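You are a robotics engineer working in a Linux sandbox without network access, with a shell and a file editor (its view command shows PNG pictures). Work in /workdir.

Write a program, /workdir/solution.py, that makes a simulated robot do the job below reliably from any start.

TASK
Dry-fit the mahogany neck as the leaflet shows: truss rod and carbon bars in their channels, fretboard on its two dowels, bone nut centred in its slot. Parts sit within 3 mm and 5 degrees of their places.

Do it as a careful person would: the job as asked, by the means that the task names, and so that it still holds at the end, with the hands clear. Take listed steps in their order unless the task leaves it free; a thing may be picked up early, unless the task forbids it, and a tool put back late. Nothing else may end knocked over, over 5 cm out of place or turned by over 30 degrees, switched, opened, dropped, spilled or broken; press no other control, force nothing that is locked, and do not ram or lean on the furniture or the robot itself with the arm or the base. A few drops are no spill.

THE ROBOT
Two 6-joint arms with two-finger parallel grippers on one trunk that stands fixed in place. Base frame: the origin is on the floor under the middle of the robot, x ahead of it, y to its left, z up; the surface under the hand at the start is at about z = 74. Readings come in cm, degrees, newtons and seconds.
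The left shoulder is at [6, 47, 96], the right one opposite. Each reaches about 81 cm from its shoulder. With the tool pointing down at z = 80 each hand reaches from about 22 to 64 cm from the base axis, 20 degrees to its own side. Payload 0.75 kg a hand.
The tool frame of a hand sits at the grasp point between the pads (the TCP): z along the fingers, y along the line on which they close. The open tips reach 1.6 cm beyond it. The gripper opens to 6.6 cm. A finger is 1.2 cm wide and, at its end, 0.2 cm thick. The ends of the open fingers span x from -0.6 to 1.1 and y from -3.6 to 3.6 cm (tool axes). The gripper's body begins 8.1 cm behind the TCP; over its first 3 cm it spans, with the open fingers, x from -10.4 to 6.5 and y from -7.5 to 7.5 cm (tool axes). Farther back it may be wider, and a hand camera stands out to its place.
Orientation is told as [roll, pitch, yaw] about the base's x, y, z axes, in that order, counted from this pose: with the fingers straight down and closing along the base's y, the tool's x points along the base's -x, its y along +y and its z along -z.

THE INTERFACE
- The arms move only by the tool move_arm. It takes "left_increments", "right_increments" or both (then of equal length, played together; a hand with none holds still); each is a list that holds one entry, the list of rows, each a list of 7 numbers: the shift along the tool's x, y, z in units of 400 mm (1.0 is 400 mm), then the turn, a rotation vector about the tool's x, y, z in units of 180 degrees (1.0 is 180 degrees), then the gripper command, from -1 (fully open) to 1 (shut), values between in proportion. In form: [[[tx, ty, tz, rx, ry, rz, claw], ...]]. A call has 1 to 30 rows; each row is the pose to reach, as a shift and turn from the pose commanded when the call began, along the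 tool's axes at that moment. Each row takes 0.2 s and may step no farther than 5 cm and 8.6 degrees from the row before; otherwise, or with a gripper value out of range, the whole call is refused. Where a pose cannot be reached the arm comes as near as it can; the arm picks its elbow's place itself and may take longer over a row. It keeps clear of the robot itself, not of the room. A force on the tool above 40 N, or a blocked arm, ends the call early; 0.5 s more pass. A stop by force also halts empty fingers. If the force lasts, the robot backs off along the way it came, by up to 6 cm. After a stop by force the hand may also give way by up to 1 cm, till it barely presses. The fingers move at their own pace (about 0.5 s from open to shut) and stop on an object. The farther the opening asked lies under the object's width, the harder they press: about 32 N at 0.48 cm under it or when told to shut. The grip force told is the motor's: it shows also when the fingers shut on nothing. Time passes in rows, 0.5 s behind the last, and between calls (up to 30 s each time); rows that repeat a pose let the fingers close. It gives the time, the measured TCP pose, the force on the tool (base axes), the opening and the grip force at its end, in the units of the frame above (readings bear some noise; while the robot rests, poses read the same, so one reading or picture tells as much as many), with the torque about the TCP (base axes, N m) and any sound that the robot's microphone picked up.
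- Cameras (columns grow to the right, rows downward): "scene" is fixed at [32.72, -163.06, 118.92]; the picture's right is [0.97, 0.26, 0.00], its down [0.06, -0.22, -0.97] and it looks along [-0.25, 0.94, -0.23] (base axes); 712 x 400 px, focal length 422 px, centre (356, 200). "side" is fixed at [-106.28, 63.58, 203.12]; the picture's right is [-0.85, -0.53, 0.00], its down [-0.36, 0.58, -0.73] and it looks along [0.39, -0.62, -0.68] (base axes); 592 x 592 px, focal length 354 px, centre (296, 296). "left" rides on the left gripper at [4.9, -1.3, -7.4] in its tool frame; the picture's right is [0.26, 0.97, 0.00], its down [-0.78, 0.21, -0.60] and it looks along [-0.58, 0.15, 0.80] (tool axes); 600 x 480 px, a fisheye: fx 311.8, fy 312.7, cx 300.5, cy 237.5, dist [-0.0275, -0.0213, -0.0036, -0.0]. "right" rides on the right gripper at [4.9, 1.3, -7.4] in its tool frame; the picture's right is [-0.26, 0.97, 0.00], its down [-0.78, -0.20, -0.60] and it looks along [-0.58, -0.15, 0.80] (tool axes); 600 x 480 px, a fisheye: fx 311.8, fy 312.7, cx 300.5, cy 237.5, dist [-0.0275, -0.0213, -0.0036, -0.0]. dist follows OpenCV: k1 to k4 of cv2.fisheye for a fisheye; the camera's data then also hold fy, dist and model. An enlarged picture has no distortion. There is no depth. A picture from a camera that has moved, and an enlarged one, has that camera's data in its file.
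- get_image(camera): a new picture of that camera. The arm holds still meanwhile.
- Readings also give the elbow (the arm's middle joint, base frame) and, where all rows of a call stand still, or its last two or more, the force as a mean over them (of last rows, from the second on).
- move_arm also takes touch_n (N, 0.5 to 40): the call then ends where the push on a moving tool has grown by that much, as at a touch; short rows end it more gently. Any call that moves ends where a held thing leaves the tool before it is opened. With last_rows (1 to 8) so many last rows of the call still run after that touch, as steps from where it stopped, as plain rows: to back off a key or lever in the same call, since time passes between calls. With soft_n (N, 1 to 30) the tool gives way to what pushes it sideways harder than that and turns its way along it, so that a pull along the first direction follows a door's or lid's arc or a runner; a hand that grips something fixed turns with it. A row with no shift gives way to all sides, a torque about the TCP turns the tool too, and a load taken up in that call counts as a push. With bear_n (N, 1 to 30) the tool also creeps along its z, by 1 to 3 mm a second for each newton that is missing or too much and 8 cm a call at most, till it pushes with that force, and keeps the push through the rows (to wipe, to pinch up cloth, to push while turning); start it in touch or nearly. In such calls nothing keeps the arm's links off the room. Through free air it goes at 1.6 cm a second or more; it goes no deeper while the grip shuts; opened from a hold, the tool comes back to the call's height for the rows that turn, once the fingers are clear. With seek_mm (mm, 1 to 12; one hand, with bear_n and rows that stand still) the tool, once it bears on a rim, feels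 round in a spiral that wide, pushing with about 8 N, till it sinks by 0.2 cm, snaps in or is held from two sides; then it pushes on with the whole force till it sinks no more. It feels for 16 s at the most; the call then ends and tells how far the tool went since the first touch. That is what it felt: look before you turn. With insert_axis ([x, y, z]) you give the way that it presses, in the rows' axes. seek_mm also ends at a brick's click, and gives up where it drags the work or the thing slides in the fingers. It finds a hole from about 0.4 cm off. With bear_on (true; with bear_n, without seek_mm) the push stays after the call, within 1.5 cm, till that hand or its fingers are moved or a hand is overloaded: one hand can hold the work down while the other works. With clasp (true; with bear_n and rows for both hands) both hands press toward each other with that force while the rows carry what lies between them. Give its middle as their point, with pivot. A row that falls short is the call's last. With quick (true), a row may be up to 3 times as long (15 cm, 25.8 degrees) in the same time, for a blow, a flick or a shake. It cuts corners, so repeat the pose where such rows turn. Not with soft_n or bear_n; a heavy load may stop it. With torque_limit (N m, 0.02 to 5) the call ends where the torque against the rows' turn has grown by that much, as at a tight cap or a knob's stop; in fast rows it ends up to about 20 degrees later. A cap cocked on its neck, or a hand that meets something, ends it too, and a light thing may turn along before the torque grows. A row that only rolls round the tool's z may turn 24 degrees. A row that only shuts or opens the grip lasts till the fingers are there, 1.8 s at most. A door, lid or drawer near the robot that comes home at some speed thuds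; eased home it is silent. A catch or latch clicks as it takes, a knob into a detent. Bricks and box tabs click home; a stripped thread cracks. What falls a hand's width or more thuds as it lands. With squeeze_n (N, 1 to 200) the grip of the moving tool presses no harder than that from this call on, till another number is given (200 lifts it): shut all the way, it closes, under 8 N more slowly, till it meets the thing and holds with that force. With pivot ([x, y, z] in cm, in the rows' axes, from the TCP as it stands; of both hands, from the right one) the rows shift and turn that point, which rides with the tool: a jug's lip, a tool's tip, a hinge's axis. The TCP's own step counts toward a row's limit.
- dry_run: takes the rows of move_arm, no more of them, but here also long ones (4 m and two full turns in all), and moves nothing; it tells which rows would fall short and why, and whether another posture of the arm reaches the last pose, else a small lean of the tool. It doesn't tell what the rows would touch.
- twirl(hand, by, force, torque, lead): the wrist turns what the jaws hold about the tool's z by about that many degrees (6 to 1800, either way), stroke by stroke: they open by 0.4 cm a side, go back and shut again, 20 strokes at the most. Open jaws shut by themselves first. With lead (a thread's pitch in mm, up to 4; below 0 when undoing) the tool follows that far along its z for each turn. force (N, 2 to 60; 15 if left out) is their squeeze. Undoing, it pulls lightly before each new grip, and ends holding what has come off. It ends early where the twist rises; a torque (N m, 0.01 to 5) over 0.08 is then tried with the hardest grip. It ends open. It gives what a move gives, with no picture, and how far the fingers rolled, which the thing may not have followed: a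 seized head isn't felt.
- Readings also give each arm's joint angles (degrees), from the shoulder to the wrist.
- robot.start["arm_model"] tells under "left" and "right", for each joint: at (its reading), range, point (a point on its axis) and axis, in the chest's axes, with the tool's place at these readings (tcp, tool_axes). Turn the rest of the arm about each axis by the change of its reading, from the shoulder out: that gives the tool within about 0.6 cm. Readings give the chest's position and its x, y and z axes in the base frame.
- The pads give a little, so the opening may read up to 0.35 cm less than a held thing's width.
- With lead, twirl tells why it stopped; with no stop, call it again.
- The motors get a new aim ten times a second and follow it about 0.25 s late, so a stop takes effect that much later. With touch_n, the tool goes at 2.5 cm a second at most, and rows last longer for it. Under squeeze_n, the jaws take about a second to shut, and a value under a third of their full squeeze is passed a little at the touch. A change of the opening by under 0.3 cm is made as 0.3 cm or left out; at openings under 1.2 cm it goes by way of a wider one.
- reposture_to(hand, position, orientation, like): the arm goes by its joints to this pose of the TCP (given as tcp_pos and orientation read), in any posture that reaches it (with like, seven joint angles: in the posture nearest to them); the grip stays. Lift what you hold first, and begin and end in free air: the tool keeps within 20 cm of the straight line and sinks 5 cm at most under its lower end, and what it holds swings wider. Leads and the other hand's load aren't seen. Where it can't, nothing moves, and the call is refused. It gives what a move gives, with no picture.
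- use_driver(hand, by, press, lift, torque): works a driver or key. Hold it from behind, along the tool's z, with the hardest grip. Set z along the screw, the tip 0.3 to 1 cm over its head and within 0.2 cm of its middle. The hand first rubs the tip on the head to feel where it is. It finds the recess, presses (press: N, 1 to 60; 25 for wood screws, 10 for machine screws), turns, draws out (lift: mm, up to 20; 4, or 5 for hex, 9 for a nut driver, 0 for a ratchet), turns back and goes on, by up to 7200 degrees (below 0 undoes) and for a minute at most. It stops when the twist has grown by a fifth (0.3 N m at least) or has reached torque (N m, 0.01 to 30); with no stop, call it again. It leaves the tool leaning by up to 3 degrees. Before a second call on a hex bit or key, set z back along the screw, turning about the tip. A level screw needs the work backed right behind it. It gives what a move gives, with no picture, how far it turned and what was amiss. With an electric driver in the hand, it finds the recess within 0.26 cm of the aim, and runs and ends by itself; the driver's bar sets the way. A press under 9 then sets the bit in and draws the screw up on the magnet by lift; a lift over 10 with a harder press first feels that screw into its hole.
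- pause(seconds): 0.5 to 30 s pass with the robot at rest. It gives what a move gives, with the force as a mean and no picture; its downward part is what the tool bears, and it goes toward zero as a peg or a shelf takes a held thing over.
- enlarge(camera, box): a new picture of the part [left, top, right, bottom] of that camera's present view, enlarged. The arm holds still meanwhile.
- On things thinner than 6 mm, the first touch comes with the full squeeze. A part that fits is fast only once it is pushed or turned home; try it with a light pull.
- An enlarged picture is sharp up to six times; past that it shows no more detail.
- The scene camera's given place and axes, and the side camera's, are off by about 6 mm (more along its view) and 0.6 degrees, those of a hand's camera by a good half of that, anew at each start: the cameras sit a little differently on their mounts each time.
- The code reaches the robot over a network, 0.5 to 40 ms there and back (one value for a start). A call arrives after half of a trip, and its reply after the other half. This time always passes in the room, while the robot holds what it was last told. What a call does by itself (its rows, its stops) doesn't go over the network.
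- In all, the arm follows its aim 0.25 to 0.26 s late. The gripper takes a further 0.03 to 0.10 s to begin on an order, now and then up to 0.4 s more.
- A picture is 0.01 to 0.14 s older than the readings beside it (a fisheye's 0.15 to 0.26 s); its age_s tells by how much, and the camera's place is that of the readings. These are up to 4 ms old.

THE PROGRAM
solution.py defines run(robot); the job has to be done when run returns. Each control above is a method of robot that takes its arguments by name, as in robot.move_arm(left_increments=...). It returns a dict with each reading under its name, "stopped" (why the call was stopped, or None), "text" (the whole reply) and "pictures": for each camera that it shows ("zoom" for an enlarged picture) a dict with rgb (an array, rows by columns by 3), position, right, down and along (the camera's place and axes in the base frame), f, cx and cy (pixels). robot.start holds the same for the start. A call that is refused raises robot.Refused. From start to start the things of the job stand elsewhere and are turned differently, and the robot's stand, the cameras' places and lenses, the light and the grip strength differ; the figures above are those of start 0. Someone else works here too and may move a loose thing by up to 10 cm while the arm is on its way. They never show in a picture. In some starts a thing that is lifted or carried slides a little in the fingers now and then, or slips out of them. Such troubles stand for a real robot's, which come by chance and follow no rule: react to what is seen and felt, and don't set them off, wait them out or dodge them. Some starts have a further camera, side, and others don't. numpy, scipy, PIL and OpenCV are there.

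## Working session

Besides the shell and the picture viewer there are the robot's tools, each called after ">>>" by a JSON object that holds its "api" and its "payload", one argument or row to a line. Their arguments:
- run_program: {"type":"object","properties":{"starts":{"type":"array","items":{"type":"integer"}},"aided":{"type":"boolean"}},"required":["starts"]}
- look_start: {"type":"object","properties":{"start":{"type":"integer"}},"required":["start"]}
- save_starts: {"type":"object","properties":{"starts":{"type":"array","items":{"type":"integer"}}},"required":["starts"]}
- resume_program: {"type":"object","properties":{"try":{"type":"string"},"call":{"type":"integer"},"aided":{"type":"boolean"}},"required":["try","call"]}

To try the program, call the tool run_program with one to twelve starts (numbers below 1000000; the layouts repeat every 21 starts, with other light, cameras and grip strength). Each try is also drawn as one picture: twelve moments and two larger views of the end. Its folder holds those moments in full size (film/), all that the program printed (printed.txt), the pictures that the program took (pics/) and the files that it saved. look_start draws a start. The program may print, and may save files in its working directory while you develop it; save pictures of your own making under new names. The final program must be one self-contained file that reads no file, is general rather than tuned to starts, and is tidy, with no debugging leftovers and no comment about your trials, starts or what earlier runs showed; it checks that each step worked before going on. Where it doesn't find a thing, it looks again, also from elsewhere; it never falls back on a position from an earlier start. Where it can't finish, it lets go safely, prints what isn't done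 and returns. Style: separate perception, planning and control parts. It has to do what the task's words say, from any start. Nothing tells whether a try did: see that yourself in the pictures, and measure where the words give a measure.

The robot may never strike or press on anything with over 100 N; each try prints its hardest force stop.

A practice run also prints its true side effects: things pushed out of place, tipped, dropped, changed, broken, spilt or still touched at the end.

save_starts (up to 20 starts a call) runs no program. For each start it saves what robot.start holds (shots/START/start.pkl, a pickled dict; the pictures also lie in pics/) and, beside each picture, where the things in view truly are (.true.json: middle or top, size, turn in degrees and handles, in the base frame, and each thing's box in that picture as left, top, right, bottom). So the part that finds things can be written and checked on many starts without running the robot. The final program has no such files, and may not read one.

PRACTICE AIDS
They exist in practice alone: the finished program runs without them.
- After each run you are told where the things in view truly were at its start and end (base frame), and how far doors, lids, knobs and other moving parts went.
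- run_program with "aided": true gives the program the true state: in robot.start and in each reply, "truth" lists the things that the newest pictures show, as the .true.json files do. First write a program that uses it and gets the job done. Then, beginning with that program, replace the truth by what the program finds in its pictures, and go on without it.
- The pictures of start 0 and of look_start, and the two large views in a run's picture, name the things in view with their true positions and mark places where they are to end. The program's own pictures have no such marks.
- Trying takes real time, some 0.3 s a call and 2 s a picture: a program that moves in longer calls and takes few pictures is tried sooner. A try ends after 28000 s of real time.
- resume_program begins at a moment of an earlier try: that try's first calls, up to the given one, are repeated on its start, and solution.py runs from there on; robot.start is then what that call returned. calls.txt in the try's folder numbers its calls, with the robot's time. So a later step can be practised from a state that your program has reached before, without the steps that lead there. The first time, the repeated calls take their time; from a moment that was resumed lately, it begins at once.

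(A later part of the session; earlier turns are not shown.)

```bash
cd /workdir; cat src/30_perception.py; cat hooks.py build.py exp/skip.py brief.sh log.sh
```

```text
# ======================================================================================================
# Perception: fits the models' edges to pictures, and searches pictures for the neck and the parts
# ======================================================================================================
class View:
    """One picture, with its lens, its camera's place and the bodies that hide something in it."""

    def __init__(self, picture):
        self.picture = picture
        self.height, self.width = picture["rgb"].shape[:2]
        self.focal = picture["f"]
        self.reported = frame(picture["position"], picture["right"], picture["down"], picture["along"])
        self.place = self.reported
        self.q = None
        self.fingers = []
        self.screens = []

    @property
    def eye(self):
        return origin(self.place)

    def pixels(self, points):
        local = (points - self.eye) @ self.place[:3, :3]
        lens = self.picture
        if lens.get("model") == "fisheye":
            radius = np.maximum(norm(local[..., :2]), 1e-9)
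            angle = np.arctan2(radius, local[..., 2])
            bent = angle * np.polyval([*lens["dist"][::-1], 1], np.minimum(angle, 1.2) ** 2)
            flat = local[..., :2] * (bent / radius)[..., None] * (lens["f"], lens["fy"])
        else:
            flat = local[..., :2] / np.maximum(local[..., 2:], 1e-3) * lens["f"]
        return flat + (lens["cx"] - 0.5, lens["cy"] - 0.5)

    def shows(self, points, margin=4):
        """Tells which points lie in the picture and behind neither a finger nor another body."""
        pixels = self.pixels(points)
        seen = np.all((pixels > margin) & (pixels < (self.width - margin, self.height - margin)), axis=-1)
        seen &= unit(points - self.eye) @ self.place[:3, 2] > 0.55
        for finger in self.fingers:
            seen[seen] = ~finger.at(self.place).hides(self.eye, points[seen], 0.05)
        for solid in self.screens:
            seen[seen] = ~solid.hides(self.eye, points[seen], -0.05)
        return seen

    def colours(self, pixels, blur=0.6):
        image = cv2.GaussianBlur(self.picture["rgb"].astype(np.float32), (0, 0), blur)
        grid = pixels.reshape(len(pixels), -1, 2).astype(np.float32)
        colours = cv2.remap(image, grid, None, cv2.INTER_LINEAR, borderMode=cv2.BORDER_REPLICATE)
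        return colours.reshape(*pixels.shape[:-1], 3)


def log_colour(colours):
    return np.log(colours + 15)


def placed(edges, place):
    moved = edges.copy()
    moved["point"] = carry(place, edges["point"])
    for name in ("tangent", "inward", "faces"):
        moved[name] = edges[name] @ place[:3, :3].T
    return moved


def visible_edges(view, shape, place):
    """The samples of a shape that a view should show."""
    eye = point(inverse(place), view.eye)
    edges = shape.edges[shape.edges["spacing"] * view.focal >= shape.gap * norm(shape.edges["point"] - eye)]
    sight = unit(edges["point"] - eye)
    facing = dot(edges["faces"], sight[:, None]) < 0
    edges = edges[(facing[:, 0] != facing[:, 1]) & (abs(dot(sight, edges["tangent"])) < 0.97)]
    edges = edges[view.shows(carry(place, edges["point"]))]
    for solid in shape.solids:
        edges = edges[~solid.hides(eye, edges["point"], -0.04)]
    return edges


@dataclass
class Matches:
    """Model points, each with the plane through the camera and the picture edge found for it."""
    points: np.ndarray
    eyes: np.ndarray
    normals: np.ndarray
    pixel: np.ndarray
    found: np.ndarray
    crosswise: np.ndarray

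    def misses(self, place):
        return dot(carry(place, self.points) - self.eyes, self.normals)


def match_edges(view, shape, place, reach):
    """Looks for the picture's edge within reach (cm) to either side of each visible sample."""
    local = visible_edges(view, shape, place)
    if len(local) == 0:
        return Matches(*np.zeros((3, 0, 3)), np.zeros(0), *np.zeros((2, 0), bool))
    edges = placed(local, place)
    points, sight = edges["point"], edges["point"] - view.eye
    across = unit(np.cross(sight, edges["tangent"]))
    across *= np.where(dot(across, edges["inward"]) < 0, -1, 1)[:, None]
    pixels = view.pixels(points)
    pixel = norm(sight) / view.focal
    slope = (view.pixels(points + pixel[:, None] * across) - pixels)
    span = np.clip(reach / pixel, 2.5, 60)
    step = max(0.6, span.max() / 30)
    offsets = step * np.arange(-int(span.max() / step) - 5, int(span.max() / step) + 6)
    profile = view.colours(pixels[:, None] + offsets[:, None] * slope[:, None], max(0.6, step))
    change = gaussian_filter1d(log_colour(profile), 1.7, axis=1, order=1) * 5
    strength = np.where(edges["contrast"].any(axis=1)[:, None], dot(change, edges["contrast"][:, None]),
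                        0.6 * norm(change))
    peaks = (strength >= np.roll(strength, 1, 1)) & (strength > np.roll(strength, -1, 1)) & (strength > 0.07)
    peaks &= abs(offsets) <= span[:, None]
    merit = peaks * np.sqrt(abs(strength)) * np.exp(-(offsets / span[:, None]) ** 2)
    rows, best = np.arange(len(points))[:, None], merit.argmax(axis=1).clip(5, len(offsets) - 6)[:, None]
    window = best + np.arange(-4, 5)
    rise = gaussian_filter1d(profile, 1.0, axis=1, order=1)
    weight = np.maximum(dot(rise[rows, window], rise[rows, best]), 0) ** 2 + 1e-9
    offset = dot(weight, offsets[window]) / weight.sum(axis=1)
    normals = unit(np.cross(sight + (offset * pixel)[:, None] * across, edges["tangent"]))
    normals *= np.sign(dot(normals, across))[:, None]
    return Matches(local["point"], np.tile(view.eye, (len(points), 1)), normals, pixel, peaks.any(axis=1),
                   abs(local["tangent"] @ shape.axis) < 0.7)


@dataclass
class Fit:
    """A pose, what the pictures tell about it (for twists about the pivot), and how well they bear it out."""
    place: np.ndarray
    information: np.ndarray
    support: float = 0.0
    count: int = 0
    cross_support: float = 0.0
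    cross_count: int = 0

    @property
    def quality(self):
        """The share of edges that fit, lowered where the few edges across the shape's length do not."""
        return min(self.support, (self.cross_support * self.cross_count + 4) / (self.cross_count + 4) + 0.25)

    @property
    def merit(self):
        """Ranks fits to the same pictures: edges that fit count for it, the others against it."""
        return (self.support - 0.3) * self.count + 4 * (self.cross_support - 0.15) * self.cross_count


def fit_shape(views, shape, guess, doubt, reaches, pivot=None):
    """Moves a shape from its guessed pose onto the pictures' edges, searching ever nearer.

    The doubt is the guess's six standard deviations or its covariance. Each view may have its own small
    errors: a shift, which grows with the distance from the neck, and an outline too wide or too narrow.
    """
    pivot = origin(guess) if pivot is None else pivot
    prior = np.diag(doubt ** -2.0) if doubt.ndim == 1 else np.linalg.inv(doubt)
    leeway = shape.fuzz * np.r_[[0.3 + abs(guess[0, 3]) / 10] * 3, 1]
    prior = block_diag(prior, np.diag(np.tile(leeway ** -2, len(views))))
    place, errors = guess, np.zeros((len(views), 4))
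    for reach in reaches:
        groups = [match_edges(view, shape, shifted(place, error[:3]), reach) for view, error in zip(views, errors)]
        matches = Matches(*(np.concatenate(column) for column in zip(*(vars(group).values() for group in groups))))
        if len(matches.points) == 0:
            return Fit(guess, np.zeros((6, 6)))
        by_error = block_diag(*(np.column_stack([group.normals, -np.ones(len(group.normals))]) for group in groups))
        noise, cross = np.hypot(0.4 * matches.pixel, 0.012), matches.crosswise
        share = np.minimum(0.5, 40 / np.where(cross, cross.sum(), (~cross).sum()))
        for shrink in (0.6, 0.4, 0.25, 0.2):
            misses = matches.misses(place) + by_error @ errors.ravel()
            weights = matches.found * share / (np.maximum(noise, reach * shrink) ** 2 + misses ** 2)
            slopes = np.hstack([matches.normals, np.cross(carry(place, matches.points) - pivot, matches.normals), by_error])
            information = slopes.T @ (weights[:, None] * slopes) + prior
            pull = slopes.T @ (weights * misses) + prior @ np.r_[twist_between(guess, place, pivot), errors.ravel()]
            step = -np.linalg.solve(information, pull)
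            place, errors = twisted(place, step[:6], pivot), errors + step[6:].reshape(-1, 4)
    close = matches.found & (abs(matches.misses(place) + by_error @ errors.ravel()) < 3 * noise)
    return Fit(place, np.linalg.inv(np.linalg.inv(information)[:6, :6]) - prior[:6, :6], close.mean(), len(close),
               close[cross].sum() / max(cross.sum(), 1), cross.sum())


def narrowing(reach):
    """Search widths that shrink from the given one."""
    return [*np.geomspace(reach, 0.06, int(np.log(reach / 0.06) / 0.5) + 2), 0.06]


def plane_grid(xs, ys, z, cell):
    x, y = np.meshgrid(np.arange(*xs, cell), np.arange(*ys, cell), indexing="ij")
    return np.stack([x, y, np.full_like(x, z)], axis=-1)


def search_neck(view, guess, shift, yaws, pitches, cell):
    """Correlates the neck's edges with a picture laid flat; returns the neck's pose as that view has it."""
    eye, camera = point(inverse(guess), view.eye), view.place
    view.place = inverse(guess) @ camera
    edges = NECK.edges[NECK.edges["spacing"] >= cell]
    facing = dot(edges["faces"], (edges["point"] - eye)[:, None]) < 0
    edges = edges[(facing[:, 0] != facing[:, 1]) & ~NECK.solids[1].hides(eye, edges["point"], -0.04)]
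    flat = eye + (edges["point"] - eye) * ((NECK_TOP - eye[2]) / (edges["point"][:, 2:] - eye[2]))
    low, high = flat.min(axis=0)[:2] - cell, flat.max(axis=0)[:2] + cell
    template = np.zeros((*np.ceil((high - low) / cell).astype(int), 2), np.float32)
    np.add.at(template, tuple(np.round((flat[:, :2] - low) / cell).astype(int).T),
              unit(edges["inward"][:, :2]) * (1, 3) * np.sign(edges["contrast"][:, :1]))
    grid = plane_grid((low[0] - shift, high[0] + shift), (low[1] - shift, high[1] + shift), NECK_TOP, cell)
    clear = finger_free(view).astype(np.float32)
    start, best = view.place, (-np.inf, None)
    for yaw, pitch in itertools.product(yaws, pitches):
        view.place = twisted(start, (0, 0, 0, pitch * DEG, 0, yaw * DEG), eye)
        pixels = view.pixels(grid).astype(np.float32)
        light = cv2.GaussianBlur(log_colour(view.colours(pixels)) @ np.float32(LIGHT), (0, 0), 1.2)
        slope = np.stack(np.gradient(light), axis=-1)
        slope *= (cv2.remap(clear, pixels, None, cv2.INTER_NEAREST) / (norm(slope) + 0.03))[..., None]
        _, score, _, corner = cv2.minMaxLoc(cv2.matchTemplate(slope, template, cv2.TM_CCORR))
        if score > best[0]:
            best = score, shifted(view.place, (shift - corner[1] * cell, shift - corner[0] * cell, 0))
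    view.place = camera
    return camera @ inverse(best[1])


def finger_free(view):
    """A mask of the picture that is 0 on the hand's own fingers and at the dark rim of the lens."""
    dark = (cv2.GaussianBlur(view.picture["rgb"], (0, 0), 1.5).max(axis=2) < 80).astype(np.uint8)
    disc = cv2.getStructuringElement(cv2.MORPH_ELLIPSE, (19, 19))
    large = cv2.dilate(cv2.morphologyEx(dark, cv2.MORPH_OPEN, disc), disc) & dark
    return 1 - cv2.dilate(large, np.ones((9, 9), np.uint8))


def ramp(values, low, high):
    return np.clip((values - low) / (high - low), 0, 1)


def on_bench(points, margin):
    return (points[..., 0] > BENCH_X[0] + margin) & (points[..., 1] < BENCH_Y[1] - margin)


def colour_classes(view):
    """How black, azure, white and brown each pixel is, judged against the bench's wood; None if that is not seen."""
    bench = plane_grid((BENCH_X[0] + 1, 16), (BENCH_Y[0] + 1, BENCH_Y[1] - 1), 0, 0.7).reshape(-1, 3)
    bench = bench[view.shows(bench)]
    if len(bench) < 60:
        return None
    wood = np.median(log_colour(view.colours(view.pixels(bench)[None]))[0], axis=0)
    colour = log_colour(cv2.GaussianBlur(view.picture["rgb"].astype(np.float32), (0, 0), 0.7)) - wood
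    light, cool = colour[..., 0], colour[..., 2] - colour[..., 0]
    neutral = ramp(cool, 0.95, 0.75)
    return np.stack([ramp(light, -0.45, -0.8) * ramp(cool, -0.05, 0.15) * neutral, ramp(cool, 0.7, 1.0),
                     ramp(cool, 0.1, 0.24) * ramp(light, -0.6, -0.4) * neutral, ramp(cool, -0.06, -0.18)], axis=-1)


class Chart:
    """The space just above the bench in cells, each with the share of views that see a colour there."""
    CELL, LEVEL = 0.2, 0.4
    LOW, HIGH = np.array([-25, -40, 0.2]), np.array([27, 38, 5.1])

    def __init__(self, views, sticks=()):
        """The sticks, given by their two ends, are left out of every picture."""
        coarse = plane_grid(*np.transpose([self.LOW[:2] + 0.5, self.HIGH[:2]]), 0, 1.0)
        self.levels = np.arange(self.LOW[2], self.HIGH[2], self.LEVEL)
        size = (5 * coarse.shape[1], 5 * coarse.shape[0])
        sums = np.zeros((len(self.levels), *size[::-1], 4), np.float32)
        self.cover = np.zeros(sums.shape[:-1], np.float32)
        for view in views:
            classes, clear = colour_classes(view), finger_free(view).astype(np.float32)
            for spot in (spot for ends in sticks for spot in np.linspace(*ends, 90)):
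                if unit(spot - view.eye) @ view.place[:3, 2] > 0.5:
                    radius = 0.62 * view.focal / ((spot - view.eye) @ view.place[:3, 2]) + 1.5
                    cv2.circle(clear, view.pixels(spot).round().astype(int).tolist(), int(radius), 0, -1)
            for level, z in enumerate(self.levels if classes is not None else ()):
                points = coarse + z * Z
                weight = ramp(norm(points - view.eye) ** 2 / view.focal / (view.eye[2] - z), 0.26, 0.12)
                weight *= on_bench(view.eye + (points - view.eye) * view.eye[2] / (view.eye[2] - z), 0.4)
                weight[weight > 0] *= view.shows(points[weight > 0])
                pixels = cv2.resize(view.pixels(points).astype(np.float32), size)
                weight = cv2.resize(weight.astype(np.float32), size) * cv2.remap(clear, pixels, None, cv2.INTER_NEAREST)
                sums[level] += cv2.remap(classes.astype(np.float32), pixels, None, cv2.INTER_LINEAR) * weight[..., None]
                self.cover[level] += weight
        self.shares = sums / (self.cover[..., None] + 0.6)

    def scores(self, marks, places):
        """How well the colours bear out a shape at each of many poses."""
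        cells = (carry(places, marks[:, :3]) - self.LOW) / (self.CELL, self.CELL, self.LEVEL) - (0.5, 0.5, 0)
        index = [cells[..., 2].clip(0), cells[..., 0], cells[..., 1], np.broadcast_to(marks[:, 3], cells.shape[:-1])]
        return map_coordinates(self.shares, index, order=1) @ marks[:, 4]

    def peaks(self, marks, yaws, count):
        """The best (x, y, yaw) for probes, on the chart as seen from above."""
        flat = self.shares.max(axis=0)
        best, best_yaw = np.full(flat.shape[:2], -1.0), np.zeros(flat.shape[:2])
        for yaw in yaws:
            cells = np.round((marks[:, :3] @ turn(yaw, Z).T)[:, :2] / self.CELL).astype(int)
            half, score = abs(cells).max(axis=0), 0
            for colour in np.unique(marks[:, 3]):
                kernel, chosen = np.zeros(2 * half + 1, np.float32), marks[:, 3] == colour
                np.add.at(kernel, tuple((cells[chosen] + half).T), marks[chosen, 4])
                score = score + cv2.filter2D(flat[..., int(colour)], -1, kernel, borderType=cv2.BORDER_CONSTANT)
            best_yaw[score > best] = yaw
            best = np.maximum(best, score)
        cells = np.argwhere(best == maximum_filter(best, 7))
        cells = cells[np.argsort(-best[tuple(cells.T)])[:count]]
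        return [(*(self.LOW[:2] + (cell + 0.5) * self.CELL), best_yaw[tuple(cell)]) for cell in cells]

    def search(self, shape, attitudes, yaws, tilts, count, solids):
        """Likely poses of a shape that rests on the bench or on one of the solids, as (score, pose), the best first."""
        found = []
        for attitude in attitudes:
            marks = shape.probes.copy()
            marks[:, :3] = marks[:, :3] @ attitude.T
            for x, y, yaw in self.peaks(marks, yaws * DEG, count):
                turned = turn(yaw, Z) @ turn(np.array(tilts) * DEG, X) @ attitude
                lowest = carry(pose(rotation=turned), shape.corners)[..., 2].min(axis=-1)
                lifts = np.arange(0, NECK_TOP + 0.7, 0.1)[:, None] - lowest
                places = pose((x, y, 0) + lifts[..., None] * Z, turned).reshape(-1, 4, 4)
                scores = self.scores(shape.probes, places)
                resting = (i for i in np.argsort(-scores)[:30] if rests_on(shape, places[i], solids))
                found += [(scores[i], places[i]) for i in itertools.islice(resting, 1)]
        return sorted(found, key=lambda entry: -entry[0])

    def erase(self, solid):
        """Forgets the colours under and around a solid."""
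        cells = plane_grid(*np.transpose([self.LOW[:2] + self.CELL / 2, self.HIGH[:2]]), self.LOW[2], self.CELL)
        self.shares[:, solid.distance(cells) < 1] = 0

    def leaflet(self):
        """The leaflet as an obstacle, from the large white patch behind the neck; None if there is none."""
        white = (self.shares[0, ..., WHITE] > 0.45).astype(np.uint8)
        white[:int((8 - self.LOW[0]) / self.CELL)] = 0
        count, labels, boxes, _ = cv2.connectedComponentsWithStats(cv2.morphologyEx(white, cv2.MORPH_OPEN, np.ones((7, 7))))
        if count < 2 or boxes[1:, cv2.CC_STAT_WIDTH].max() * self.CELL < 15:
            return None
        patch = labels == 1 + boxes[1:, cv2.CC_STAT_WIDTH].argmax()
        columns = np.flatnonzero(patch.any(axis=0))
        xs, ys = (self.LOW[:2] + np.column_stack([patch.argmax(axis=0)[columns], columns]) * self.CELL).T
        slope, offset = siegelslopes(xs, ys)
        return leaflet_solid(np.array([(offset + slope * y, y, 0) for y in ys[[0, -1]]]))


def rests_on(shape, place, solids):
    """Tells whether a shape touches the bench or a solid and sticks in none."""
    return -0.35 < clearance(carry(place, shape.wires), [BENCH, *solids]) < 0.3


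def near_views(views, shape, place, count=12):
    """The views that show a shape most sharply."""
    points = carry(place, shape.wires[::max(1, len(shape.wires) // 40)])
    worth = [view.shows(points).mean() * view.focal / norm(view.eye - origin(place)) for view in views]
    return [views[i] for i in np.argsort(worth)[::-1][:count] if worth[i] > 0]
import sys,pickle,time,os,traceback
sys.stdout=open('out.txt','w',buffering=1)
np.set_printoptions(precision=2,suppress=True,linewidth=200)
cv2.setNumThreads(1)
try:
    import ctypes
        for _n in('scipy_openblas_set_num_threads64_','scipy_openblas_set_num_threads','openblas_set_num_threads'):
            if hasattr(ctypes.CDLL(_l),_n):getattr(ctypes.CDLL(_l),_n)(1)
except Exception as _e:print(_e)
T0=time.time();os.makedirs('dbg',exist_ok=True);NOTE=[0]
def _l(v,n=2):return '['+' '.join('%g'%(round(x,n)+0) for x in np.ravel(v))+']'
def _tw(t):return _l(t[:3])+_l(t[3:]/DEG,1)
def _pp(p):return '(%.2f %.2f %.2f) y%.1f p%.1f r%.1f'%(*origin(p),np.arctan2(-p[0,1],p[1,1])/DEG,np.arcsin(p[2,1].clip(-1,1))/DEG,np.arcsin(-p[2,0].clip(-1,1))/DEG) if p is not None else 'None'
def _vd(v):return vars(v)|dict(screens=[(s.corners,s.planes) for s in v.screens],fingers=[f.corners for f in v.fingers])
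def _say(*a):
    if LAND[0]:print();LAND[0]=0
    print(f'[{NOTE[0]:3d} c{CALLS[0]} {time.time()-T0:.0f}s]',*a)
def _note(self,kind,*a):
    if kind=='land':
        k,m=a
        if k==0:print('      land',end='')
        print(' %.0f'%(abs(m[:,:2]).max()*100)+'/%.0f'%(m[np.abs(m[:,2]).argmax(),2]*100),end='');LAND[0]=1;return
    if kind=='state':
        pickle.dump(dict(hands=[{k:v for k,v in vars(h).items() if k not in('robot','partner','linkage','calibration','held')}|dict(cal={k:v for k,v in vars(h.calibration).items() if k!='linkage'}) for h in self.hands],parts=[(p.place,p.goal) for p in self.parts],leaflet=self.leaflet.corners,stands=[self.stands.get(s) for s in(BLOCK,ROD_REST,BOARD_REST)],surveys=self.surveys),open(f'dbg/state_{CALLS[0]}.pkl','wb'));return
    if kind=='noway':
        h,G=a;_say('NOWAY',h.side,'q',(h.q/DEG).round(),'other',(h.partner.q/DEG).round(),[(h.calibration.joints(g)/DEG).round().tolist() for g in G[:2]],origin(G[0]) if G else '');return
    if LAND[0]:print();LAND[0]=0
    NOTE[0]+=1
    if kind in('look','first'):
        hand,views,fit=a[:3];t=tw(twist_between(np.eye(4),fit.place,origin(hand.tool)))
        _say(f'  {kind} {hand.side} n{len(views)} sup {fit.support:.2f}/{fit.count} x {fit.cross_support:.2f}/{fit.cross_count} d',t,np.round(a[3:],2),'eye',views[0].eye.round(0))
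    elif kind in('measure','inspect'):
        hand,views,fit,p=a;k=p if kind=='inspect' else p.kind
        d=_tw(twist_between(p.place,fit.place,origin(p.place))) if kind=='measure' else ''
        _say(f'{kind} {k.name} sup {fit.support:.2f}/{fit.count} x {fit.cross_support:.2f}/{fit.cross_count}',_pp(fit.place),'d',d,'w %.2f'%hand.opening)
        pickle.dump(dict(views=[_vd(v) for v in views],place=fit.place,kind=k.name,guess=getattr(p,'place',None)),open(f'dbg/{NOTE[0]:03d}.pkl','wb'))
    elif kind=='mount':_say('mount',_tw(a[0]),a[1:])
    elif kind=='found':_say('found',a[0].kind.name,_pp(a[0].place))
    elif kind=='candidate':_say('  cand',a[0].name,'%.2f q%.2f/%d'%(a[1],a[2].quality,a[2].count),_pp(a[2].place))
    elif kind=='plan':
        p,t=a
        if not t.hand:return _say('plan',p.kind.name,'NONE')
        g=t.grasp['tool'];J=t.hand.calibration.joints
        _say('plan',p.kind.name,t.hand.side,'cost %.1f'%t.cost,'tip',_l(point(g,TIP)),'z',_l(g[:3,2]),'y',_l(g[:3,1]),'q',_l(J(t.start@g)/DEG,0),_l(J(t.goal@g)/DEG,0),'to',_pp(t.goal).split(' p')[0])
    elif kind=='gripped':_say('gripped %.2f %.0fN'%(a[0].opening,a[0].squeeze))
    elif kind=='sunk':
        h,p,g,stop=a;_say('sunk stop %.2f'%stop,'by readings',(carry(h.tool@p.hold,p.kind.marks)-carry(g,p.kind.marks)).round(2).tolist())
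    elif kind=='offsets':
        p,o=a;_say('OFFSETS' if p.hold is not None else 'hover',*map(_l,o))
    elif kind=='halt':_say('HALT',a[0].side,a[1]['stopped'],{k:v for k,v in a[1].items() if k not in('text','pictures','stopped') and not k.startswith(('left_','right_','chest')) or k==a[0].side+'_ft_force'})
    else:_say(kind,*a)
LAND=[0];CALLS=[0]
Workshop.note=_note;Hand.note=_note;Fitter.PATIENCE=3
class _Robot:
    def __init__(s,r):s._r=r;s.start=r.start;s.Refused=r.Refused
    def __getattr__(s,n):
        CALLS[0]+=1;return getattr(s._r,n)
_run=run
_init=Workshop.__init__;_stock0=Workshop.take_stock
def _resume(path):
    "dev: continue from a pickled state (file runs/RUN/dbg/state_CALL.pkl)"
    S=pickle.load(open(path,'rb'));CALLS[0]=int(path.split('_')[-1][:-4])
    def init(self,robot):
        robot.start=pickle.load(open(os.path.dirname(path)+'/start.pkl','rb'));_init(self,robot)
        for h,d in zip(self.hands,S['hands']):vars(h.calibration).update(d.pop('cal'));vars(h).update(d)
        for p,(a,b) in zip(self.parts,S['parts']):p.place,p.goal=a,b
        self.leaflet=Solid(S['leaflet']);self.stands={s:p for s,p in zip((BLOCK,ROD_REST,BOARD_REST),S['stands']) if p is not None};self.surveys=S['surveys']
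    def stock(self):Workshop.take_stock=_stock0
    Workshop.__init__=init;Workshop.take_stock=stock
def run(robot):
    robot=_Robot(robot)
    if 'arm_model' not in robot.start or CALLS[0] or os.path.exists('/workdir/resume.txt'):_resume(open('/workdir/resume.txt').read().strip())
    else:pickle.dump(robot.start,open('dbg/start.pkl','wb'))
    try:_run(robot)
    except Exception:print();print(traceback.format_exc())
    _say('END')
import sys,glob
# build.py            -> final solution.py
# build.py dev [exp]  -> with dev hooks (and an experiment's run())
s='\n\n'.join(open(f).read().rstrip('\n')+'\n' for f in sorted(glob.glob('/workdir/src/*.py')))
if len(sys.argv)>1:
    s+='\n\n'+open('/workdir/devlib.py').read()+'\n'+open('/workdir/hooks.py').read()
    for f in sys.argv[2:]:s+='\n'+open(f).read()
open('/workdir/solution.py','w').write(s)
KINDS_ALL=KINDS
_fg=Fitter.free_goals
Fitter.free_goals=lambda s,k:[] if k in(ROD_KIND,BAR_KIND) else _fg(s,k)
Fitter.PATIENCE=2
#!/bin/bash
# brief.sh run start : one line per step
grep -E "plan|OFFS|Setb|HALT|NOWAY|gripped|None|Trace|Error|END|seated|Not fit" runs/$1_start$2/out.txt | sed -E 's/^\[ *([0-9]+) c([0-9]+) [0-9]+s\] OFFSETS/ o\1/; s/^\[.*\] gripped/ g/' | cut -c1-${3:-175} | awk '/^ [og]/{printf "%s",$0;next}{printf "\n%s\n",$0}' | grep -v '^$'
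#!/bin/bash
# log.sh run start [from-pattern] [width]
sed -n "/${3:-plan}/,\$p" runs/$1_start$2/out.txt | grep -v "  look " | cut -c1-${4:-170}
```

```bash
cd /workdir; cat src/20_models.py; cat sub.py
```

```text
# ======================================================================================================
# Models: the shapes of the neck, the parts and the gripper, and the edges that a camera can see on them
# ======================================================================================================
# A contrast holds weights on log red, green and blue; the weighted sum is higher on an edge's inner side.
LIGHT = np.array([0.55, 0.4, 0.05])
DARK = -LIGHT
SOOT = np.array([-1.0, 0.0, 0.8])
BLUE = np.array([-0.6, 0.0, 0.6])
PALE = np.array([-1.0, 0.0, 1.1])
ANY = np.zeros(3)
BLACK, AZURE, WHITE, BROWN = range(4)
EDGE = np.dtype([("point", float, 3), ("tangent", float, 3), ("inward", float, 3), ("contrast", float, 3),
                 ("faces", float, (2, 3)), ("spacing", float)])


def edge_samples(points, tangent, inward, contrast, faces, spacing):
    samples = np.zeros(len(points), EDGE)
    for name, value in zip(EDGE.names, (points, tangent, inward, contrast, faces, spacing)):
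        samples[name] = value
    return samples


def line(start, end, inward, contrast, faces=(Z, -Z)):
    """Samples of a straight edge, each with the spacing at which it is needed.

    The edge shows where just one of its two faces looks at the camera; by default it always does.
    """
    start, way = np.array(start, float), np.subtract(end, start)
    count = 2 ** int(np.ceil(np.log2(max(norm(way) / 0.2, 4 if norm(way) > 0.3 else 2))))
    index = np.arange(1, count)
    spacing = np.maximum(norm(way), 1.5) * (index & -index) / count
    return edge_samples(start + np.outer(index / count, way), unit(way), inward, contrast, faces, spacing)


def ring(centre, radius, contrast):
    index = np.arange(1, 17)
    out = turn(index * np.pi / 8, Z) @ X
    return edge_samples(centre + radius * out, np.cross(Z, out), -out, contrast, (Z, -Z), 0.3 * (index & -index))


def rectangle(xs, ys, z, contrast):
    corners = np.array([(xs[i], ys[j], z) for i, j in ((0, 0), (1, 0), (1, 1), (0, 1))])
    return np.concatenate([line(a, b, unit(corners.mean(axis=0) - (a + b) / 2), contrast)
                           for a, b in zip(corners, np.roll(corners, -1, axis=0))])


def silhouette(solid, contrast):
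    return np.concatenate([line(a, b, -unit(faces.sum(axis=0)), contrast, faces) for a, b, faces in solid.ridges()])


def creases(solid):
    """The edges between two faces that are both in sight."""
    return np.concatenate([line(a, b, unit(faces[0] - faces[1]), ANY, faces * [[1], [-1]]) for a, b, faces in solid.ridges()])


def mirrored(edges):
    """The edges together with their mirror image in x."""
    twin = edges.copy()
    for name in ("point", "tangent", "inward", "faces"):
        twin[name][..., 0] *= -1
    return np.concatenate([edges, twin])


def probes(colour, weight, xs, ys, zs=(0,)):
    """Points at which a colour speaks for a shape (weight above 0) or against it: x, y, z, colour, weight."""
    points = np.array(list(itertools.product(xs, ys, zs)), float)
    return np.column_stack([points, np.tile((colour, weight / len(points)), (len(points), 1))])


def streak(colour, start, end, flank):
    """Probes for a coloured line along y with none of that colour beside it or beyond its ends."""
    along, beyond = np.linspace(start + 0.2, end - 0.2, int(np.clip((end - start) * 4, 6, 90))), (0.6, 0.9, 1.2)
    return np.vstack([probes(colour, 1, [0], along), probes(colour, -0.8, (-flank, flank), along),
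                      probes(colour, -0.4, [0], [*np.subtract(start, beyond), *np.add(end, beyond)])])


@dataclass(eq=False)
class Shape:
    """A rigid thing. Its outline may look too wide or too narrow by its fuzz, and is sampled a gap of pixels apart."""
    solids: list
    edges: np.ndarray
    probes: np.ndarray = None
    axis: np.ndarray = field(default_factory=lambda: Y)
    fuzz: float = 0.04
    gap: float = 9.0

    @property
    def corners(self):
        return np.vstack([solid.corners for solid in self.solids])

    @property
    def size(self):
        return np.ptp(self.corners, axis=0)

    @cached_property
    def wires(self):
        return np.vstack([solid.wires(min(0.7, self.size.max() / 8)) for solid in self.solids])

    def solids_at(self, place):
        return [solid.at(place) for solid in self.solids]


NECK_TOP, HEAD_TOP, JIG_TOP, CLAMP_TOP = 3.1, 2.34, 0.89, 2.03
HEEL, NUT_SLOT = -32.05, (14.96, 15.59)
NECK_OUTLINE = ((2.9, HEEL), (2.15, 16.35))
HEAD_OUTLINE = ((2.2, 16.35), (2.34, 17.14), (3.715, 19.88), (3.15, 30.3), (1.5, 32.05))
ROD_CHANNEL_END, POCKET_END = 11.02, -28.76
BAR_CHANNEL_X, BAR_CHANNEL_Y = 1.15, (-26.65, 9.52)
DOWEL_HOLES = ((1.25, -29.21), (1.25, 13.15))
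TUNER_HOLES = tuple(itertools.product((-2.01, 2.01), (21.375, 25.2, 29.03)))
CLAMPS = (((2.835, 4.275), (-27.08, -23.06)), ((2.28, 3.735), (7.92, 11.93)), ((-4.275, -2.835), (-27.08, -23.06)),
          ((-3.735, -2.28), (7.92, 11.93)), ((-2.19, 2.19), (-33.41, HEEL)), ((-1.5, 1.5), (32.07, 33.8)))
BENCH_X, BENCH_Y = (-23.5, 40.0), (-39.0, 36.0)


def neck_shape():
    jig = box((-5, 5), (-34.04, 34.04), (0, JIG_TOP))
    solids = [jig, slab(NECK_OUTLINE, (JIG_TOP, NECK_TOP)), slab(HEAD_OUTLINE[1:], (JIG_TOP, HEAD_TOP))]
    solids += [box(xs, ys, (JIG_TOP, CLAMP_TOP)) for xs, ys in CLAMPS]
    rim = NECK_TOP - 0.02
    half = [line((*NECK_OUTLINE[0], rim), (*NECK_OUTLINE[1], rim), -X, LIGHT),
            line((0.525, HEEL, rim), (0.525, POCKET_END, rim), X, LIGHT),
            line((0.335, POCKET_END, rim), (0.335, ROD_CHANNEL_END, rim), X, LIGHT),
            line((0.525, HEEL, rim), (2.9, HEEL, rim), Y, ANY),
            rectangle((BAR_CHANNEL_X - 0.295, BAR_CHANNEL_X + 0.295), BAR_CHANNEL_Y, rim, DARK)]
    half += [line((*a, HEAD_TOP), (*b, HEAD_TOP), -X, LIGHT) for a, b in zip(HEAD_OUTLINE[1:3], HEAD_OUTLINE[2:4])]
    edges = [mirrored(np.concatenate(half)), silhouette(jig, DARK),
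             line((-0.335, ROD_CHANNEL_END, rim), (0.335, ROD_CHANNEL_END, rim), Y, LIGHT)]
    edges += [line((-2, y, rim), (2, y, rim), side * Y, LIGHT) for y, side in zip((*NUT_SLOT, 16.35), (-1, 1, -1))]
    edges += [rectangle(xs, ys, CLAMP_TOP - 0.02, LIGHT) for xs, ys in CLAMPS]
    edges += [ring((*hole, rim), 0.32, DARK) for hole in DOWEL_HOLES]
    edges += [ring((*hole, HEAD_TOP), 0.49, DARK) for hole in TUNER_HOLES]
    return Shape(solids, np.concatenate(edges), fuzz=0.001)


def plain_shape(solid, contrast, marks, axis=Y):
    return Shape([solid], silhouette(solid, contrast), marks, axis, gap=9 if np.ptp(solid.corners) > 5 else 4.5)


def rod_shape():
    """Only the blue sleeve has edges to go by: the metal ends mirror what is around them."""
    sleeve = (-16.75, 20.0)
    body, brass = stick(0.6, sleeve, 0.9, 0.1), cylinder(0.45, (-21.4, -18.4), Y)
    ends = [stick(0.6, ys, 0.9, 0.1) for ys in ((-18.4, sleeve[0]), (sleeve[1], 21.4))]
    edges = silhouette(body, BLUE)
    edges = [edges[abs(edges["tangent"] @ Y) > 0.9]]
    for y, inward in zip(sleeve, (Y, -Y)):
        edges.append(line((-0.27, y, 0.45), (0.27, y, 0.45), inward, BLUE, (Z, 0 * Z)))
        edges.append(mirrored(line((0.3, y, -0.4), (0.3, y, 0.4), inward, BLUE, (X, 0 * X))))
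    marks = np.vstack([streak(AZURE, *sleeve, 0.9), probes(BROWN, 0.2, [0], np.linspace(-21, -18.8, 8))])
    return Shape([body, *ends, brass], np.concatenate(edges), marks)


BOARD_LENGTH, SCALE_LENGTH = 47.0, 63.6
BOARD_Y = NUT_SLOT[0] - BOARD_LENGTH / 2


def board_half_width(y):
    return np.interp(y, (-BOARD_LENGTH / 2, BOARD_LENGTH / 2), (2.9, 2.15))


def board_shape():
    body = slab([(board_half_width(y), y) for y in (-BOARD_LENGTH / 2, BOARD_LENGTH / 2)], (-0.3, 0.3))
    frets = BOARD_LENGTH / 2 - SCALE_LENGTH * (1 - 2 ** (-np.arange(23) / 12))
    fields = (frets[:-1] + frets[1:]) / 2
    dots = fields[[2, 4, 6, 8, 11, 14, 16, 18]]
    edges = [silhouette(body, ANY), ring((0.22, fields[11], 0.3), 0.29, DARK)]
    edges += [ring((x, y - BOARD_Y, 0.3), 0.35, DARK) for x, y in DOWEL_HOLES]
    edges += [ring((1.22, y, 0.3), 0.29, DARK) for y in dots]
    for y, side in itertools.product(frets[1:], (-1, 1)):
        edges.append(line((-2, y + side * 0.045, 0.3), (2, y + side * 0.045, 0.3), -side * Y, DARK))
    marks = [probes(BLACK, 1.3, [1.22], dots, [0.3]), probes(BLACK, -1.3, [1.22], [*(dots - 1), *(dots + 1)], [0.3])]
    return Shape([body], np.concatenate(edges), np.vstack(marks))


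def rest_shape(half_width, spans, top):
    """Two cross bars on a low spine."""
    bars = [box((-half_width, half_width), ys, (0, top)) for ys in (spans, np.negative(spans))]
    across, middle = np.linspace(-half_width + 0.4, half_width - 0.4, 20), np.mean(spans)
    marks = [probes(BROWN, 1.2, across, (-middle, middle), [1.2]),
             probes(BROWN, -1.2, across, np.outer((-1, 1), (middle - 2, middle + 2)).ravel(), [1.2])]
    edges = [silhouette(bar, -BLUE) for bar in bars]
    return Shape([*bars, box((-1.1, 1.1), (-middle, middle), (0, 0.65))], np.concatenate(edges), np.vstack(marks))


def block_shape():
    inner, outer = np.linspace(-4, 4, 9), (-5.3, 5.3)
    marks = [probes(BROWN, 1, inner, inner, [0.6]), probes(BROWN, -0.5, inner, outer, [0.6]),
             probes(BROWN, -0.5, outer, inner, [0.6])]
    return plain_shape(box((-4.5, 4.5), (-4.5, 4.5), (-1, 1)), -BLUE, np.vstack(marks))


def dowel_shape():
    heights = (-0.6, -0.2, 0.2, 0.6)
    marks = [probes(BLACK, 1, [0], [0], heights), probes(BLACK, -0.6, (-0.8, 0.8), [0], heights),
             probes(BLACK, -0.6, [0], (-0.8, 0.8), heights), probes(BLACK, -0.3, [0], [0], (1.6, 2.0))]
    return plain_shape(cylinder(0.3, (-0.9, 0.9), Z), SOOT, np.vstack(marks), Z)


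def nut_shape():
    body = box((-0.25, 0.25), (-2.15, 2.15), (-0.6, 0.6))
    return Shape([body], np.concatenate([silhouette(body, PALE), creases(body)]), streak(WHITE, -2.15, 2.15, 1.2), gap=6)


NECK, ROD, BOARD, DOWEL, BLOCK = neck_shape(), rod_shape(), board_shape(), dowel_shape(), block_shape()
BAR = plain_shape(stick(0.5, (-18, 18), 0.6, 0.04), SOOT, streak(BLACK, -18, 18, 0.8))
NUT = nut_shape()
ROD_REST, BOARD_REST = rest_shape(5.6, (12, 14), 1.6), rest_shape(3.45, (13.2, 14.8), 1.4)

BENCH = box((-100, 100), (-100, 100), (-5, 0))
HARDWARE_TRAY = [box((-20, 16), (-70, BENCH_Y[0]), (0, 2)), box((-20, 16), (-70, -40.5), (0, 4.5))]


def leaflet_solid(ends):
    """The standing leaflet, from the two ends of its foot."""
    along = unit(ends[1] - ends[0])
    back = np.cross(along, Z)
    return Solid([end + side * 1.5 * along + depth * back + z * Z for end, side in zip(ends, (-1, 1))
                  for depth, z in ((-0.3, 0), (10.5, 27.5), (15, 27.5), (22, 0))])


# The gripper, in its tool frame. The fingers are given shut, the one on the side of +y.
TIP_X, TIP_Z, FULL_OPENING = (-0.16, 0.85), 1.6, 6.6
TIP = np.array([np.mean(TIP_X), 0, TIP_Z])
FINGER = (Solid([(x, y, z) for xs, ys, z in ((TIP_X, (0, 0.16), TIP_Z), ((-1.55, 1.7), (0.33, 2.0), -2.6))
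                 for x in xs for y in ys]),
          Solid([(x, y, z) for xs, ys, z in (((-1.55, 1.7), (0.33, 2.0), -2.6), ((-2.3, 2.9), (0.5, 2.7), -4.6),
                                             ((-3.2, 2.6), (0.8, 2.9), -8.1)) for x in xs for y in ys]))
PALM = (box((-3.2, 2.6), (-7.5, 7.5), (-11, -8.1)), box((-3.8, 3.8), (-3.8, 3.8), (-21, -11)),
        box((-10.4, -3), (-2.6, 2.6), (-14.5, -9.5)))
LENS_HOUSING = box((2.6, 6.5), (-2.8, 2.8), (-10.5, -7.0))
OTHER_SIDE = pose(rotation=np.diag([1.0, -1, 1]))


def finger_places(opening):
    return pose((0, opening / 2, 0)), OTHER_SIDE @ pose((0, opening / 2, 0))


def finger_solids(opening):
    return [solid.at(place) for place in finger_places(opening) for solid in FINGER]


def fingertip_edges(opening):
    """The outline that the hand's own camera sees of both fingertips."""
    edges = []
    for side in (-1, 1):
        back, front = (np.array([x, side * opening / 2, TIP_Z]) for x in TIP_X)
        outer = front + (0, side * 0.162, 0)
        edges += [line(back, front, side * Y, DARK), line(front, outer, -X, DARK),
                  line(outer, outer + (0.22, side * 0.553, -1.2), -side * Y - X, DARK),
                  line(back, back + (-0.495, side * 0.125, -1.5), side * Y, DARK)]
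    return np.concatenate(edges)
import glob
def F(k):return glob.glob(f'/workdir/src/{k}*')[0] if k[0].isdigit() else '/workdir/'+k
def sub(k,a,b,n=1):
    f=F(k);s=open(f).read();assert a in s,(f,a);open(f,'w').write(s.replace(a,b,n))
def cut(k,a,b,new):
    "replace from marker a up to (not including) marker b; b=None -> end"
    f=F(k);s=open(f).read();i=s.index(a);j=len(s) if b is None else s.index(b,i+1);open(f,'w').write(s[:i]+new+s[j:])
def add(k,new):open(F(k),'a').write(new)
```

```bash
cd /workdir; ls runs | tail -8; ./log.sh 023 3 plan 200 | head -70; cat runs/023_start3/printed.txt | head; ls runs/023_start3
```

```text
021_start13
021_start3
022_start10
022_start13
022_start3
023_start10
023_start13
023_start3
[ 46 c137 225s] plan dowel right cost 0.6 tip [0 -0.24 0.39] z [0 -0.34 -0.94] y [1 0 0] q [56 54 63 -11 47 35] [4 33 99 -22 54 113] to (1.25 -29.21 2.80) y-0.0
[ 50 c152 249s] measure dowel sup 0.84/160 x 0.67/60 (-6.63 22.71 0.88) y120.1 p-0.2 r-0.3 d [-0.02 0.02 -0.01][1.1 0.8 -0.5] w 1.68
      land 5/20 36/23 28/12 10/6      land 6/4
[ 51 c158 256s] gripped 0.47 25N
[ 55 c171 283s] measure dowel sup 0.85/95 x 0.84/50 (0.72 -28.58 5.45) y0.2 p-3.6 r0.3 d [-0.32 0.17 -0.1][-4.5 0.6 0.1] w 0.47
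      land 17/-30 28/-18 38/-19 26/-5 9/-7
[ 59 c186 302s] measure dowel sup 0.87/105 x 0.86/58 (1.17 -29.11 4.31) y-0.0 p0.2 r-0.6 d [-0.16 0.12 -0.12][-0.6 0 0.2] w 0.47
      land 10/-16 7/-2 8/-2 8/9 1/5
[ 60 c190 310s] hover [0 0.01 0.1] [-0.01 0.01 0.1]
[ 64 c201 324s] measure dowel sup 0.79/52 x 0.75/16 (1.27 -29.26 3.58) y0.6 p3.1 r-1.1 d [-0.07 -0.02 -0.32][3.2 -0.5 0.5] w 0.47
[ 65 c201 324s] OFFSETS [0.04 0 0.79] [0.01 -0.1 0.78]
[ 69 c212 343s] measure dowel sup 0.75/32 x 0.88/16 (1.28 -29.30 3.13) y0.7 p2.2 r-0.5 d [-0.06 0.02 -0.02][-0.8 0.8 0.1] w 0.47
[ 70 c212 343s] OFFSETS [0.04 -0.06 0.33] [0.02 -0.13 0.32]
[ 74 c224 356s] measure dowel sup 0.90/83 x 0.89/37 (1.30 -29.21 3.19) y3.4 p3.8 r-0.6 d [0.05 0 0.39][3.8 -0.4 3.4] w 1.60
[ 75 c224 356s] OFFSETS [0.05 0.06 0.4] [0.04 -0.06 0.39]
      land 8/-54 54/17 9/-3 8/-6
[ 80 c245 379s] measure dowel sup 0.80/81 x 0.92/36 (1.30 -29.21 3.15) y-0.0 p1.3 r4.3 d [0.05 0 0.35][1.3 4.3 0] w 1.99
[ 81 c245 379s] OFFSETS [-0.02 0.02 0.35] [0.12 -0.02 0.35]
      land 8/-65 39/3 5/-3
[ 83 c252 387s] HALT right t: 350.6 | left_tcp_pos: [45.98, -13.42, 92.27] | left_orientation: [7.2, 77.7, 106.0] | left_ft_force: [-0.1, -0.1, -0.2] | left_torque: [0.0, -0.01, -0.01] | left_grip_wid
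Setback: the right arm stopped: stopped in row 13 (right hand): the force on the tool passed its limit at 40 N (the readings are from after the stop); the commanded pose is now the measured one.
[100 c343 499s]   cand fretboard 1.48 q0.92/2372 (12.40 -10.71 1.74) y3.3 p-0.0 r0.8
[101 c343 499s] found fretboard (12.40 -10.71 1.74) y3.3 p-0.0 r0.8
[102 c343 504s]   cand truss rod 2.07 q0.97/802 (-10.37 -6.44 1.90) y6.5 p0.3 r0.4
[103 c343 504s] found truss rod (-10.37 -6.44 1.90) y6.5 p0.3 r0.4
[104 c343 507s]   cand carbon bar 1.80 q0.97/706 (-18.73 -7.33 1.70) y6.6 p-0.0 r0.0
[105 c343 507s] found carbon bar (-18.73 -7.33 1.70) y6.6 p-0.0 r0.0
[106 c343 510s]   cand carbon bar 1.80 q0.98/799 (-14.55 -6.87 1.70) y6.6 p0.0 r-0.2
[107 c343 510s] found carbon bar (-14.55 -6.87 1.70) y6.6 p0.0 r-0.2
[108 c343 517s]   cand nut 1.47 q0.77/116 (-18.87 33.47 0.74) y138.5 p-2.1 r-15.2
[111 c352 538s] inspect nut sup 0.83/298 x 0.50/72 (-18.77 33.42 0.62) y139.2 p-0.2 r2.0 d  w 6.59
[112 c352 538s] found nut (-18.77 33.42 0.62) y139.2 p-0.2 r2.0
[113 c352 540s]   cand dowel 1.47 q0.86/213 (5.92 18.75 0.86) y80.5 p-0.1 r0.4
[116 c362 552s] inspect dowel sup 0.95/120 x 0.88/48 (5.90 18.74 0.89) y78.9 p-0.2 r-0.3 d  w 6.59
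[117 c362 552s] found dowel (5.90 18.74 0.89) y78.9 p-0.2 r-0.3
[118 c362 554s]   cand dowel 1.01 q0.96/78 (1.21 -29.18 2.80) y-0.2 p1.2 r3.1
[121 c372 566s] inspect dowel sup 0.83/52 x 1.00/24 (1.27 -29.21 2.86) y0.6 p-0.9 r-2.6 d  w 6.59
[122 c372 566s] found dowel (1.27 -29.21 2.86) y0.6 p-0.9 r-2.6
[123 c372 567s] plan dowel right cost 1.3 tip [0 -0.22 0.43] z [0 -0.5 -0.87] y [1 0 0] q [43 58 57 -1 36 9] [49 47 74 -31 44 73] to (1.25 13.15 2.80) y90.0
[127 c385 583s] measure dowel sup 0.89/148 x 0.75/60 (5.92 18.76 0.82) y128.3 p0.3 r0.2 d [0.02 0.03 -0.07][-0.6 0.3 -0.5] w 1.60
      land 14/-13 35/15 19/20 3/1      land 5/2
[128 c391 589s] gripped 0.47 24N
[132 c405 611s] measure dowel sup 0.74/103 x 0.75/40 (1.16 13.12 5.44) y90.4 p0.3 r-0.1 d [-0.24 -0.06 -0.3][-0.3 0.4 0.3] w 0.47
      land 7/-36 21/-13 28/-43 12/-15 6/-16
[136 c420 629s] measure dowel sup 0.84/91 x 0.82/40 (1.21 13.08 4.11) y90.2 p-1.7 r-0.1 d [-0.09 -0.05 -0.41][-0.5 -1.3 0] w 0.47
      land 8/5 11/-13 17/12 13/-6 13/-13 16/-10 4/-10
[137 c426 639s] hover [0.02 0.04 0.25] [-0.04 0.03 0.25]
[141 c438 656s] measure dowel sup 0.78/27 x 1.00/6 (1.24 13.14 3.18) y90.3 p-1.3 r-0.7 d [0.03 -0.01 -0.22][0.6 0.5 -0.1] w 0.47
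[142 c438 656s] OFFSETS [0.01 0 0.38] [-0.03 -0.02 0.38]
[146 c450 680s] measure dowel sup 0.68/25 x 0.83/12 (1.13 13.23 3.30) y89.9 p-24.5 r0.2 d [-0.09 0.04 0.3][-1 -22.8 -0.6] w 0.47
[147 c450 680s] OFFSETS [0.25 0.08 0.58] [-0.49 0.09 0.42]
[151 c461 703s] measure dowel sup 0.40/62 x 0.43/44 (1.75 13.21 3.14) y89.2 p-68.8 r0.0 d [0.65 -0.03 -0.18][-0.1 -44.1 -0.8] w 0.47
Setback: the dowel is not where it should be.
[151 c464 713s] NOWAY right q [ 49.  45.  75. -30.  45.  72.] other [-19. -28. 128.  -1.  79. -19.] [[42.0, 77.0, 11.0, 3.0, 88.0, 6.0]] [ 6.4  19.08  4.42]
[155 c477 731s] measure dowel sup 0.71/122 x 0.82/50 (-8.26 11.83 2.58) y90.2 p3.7 r2.1 d [-0.22 -0.27 -0.42][-2 4 0.5] w 0.47
      land 7/-34 45/-144 5/-11Not fitted: dowel, fretboard, nut.

[155 c488 744s] END
calls.txt
dbg
film
film.png
out.txt
pics
printed.txt
solution.py
```

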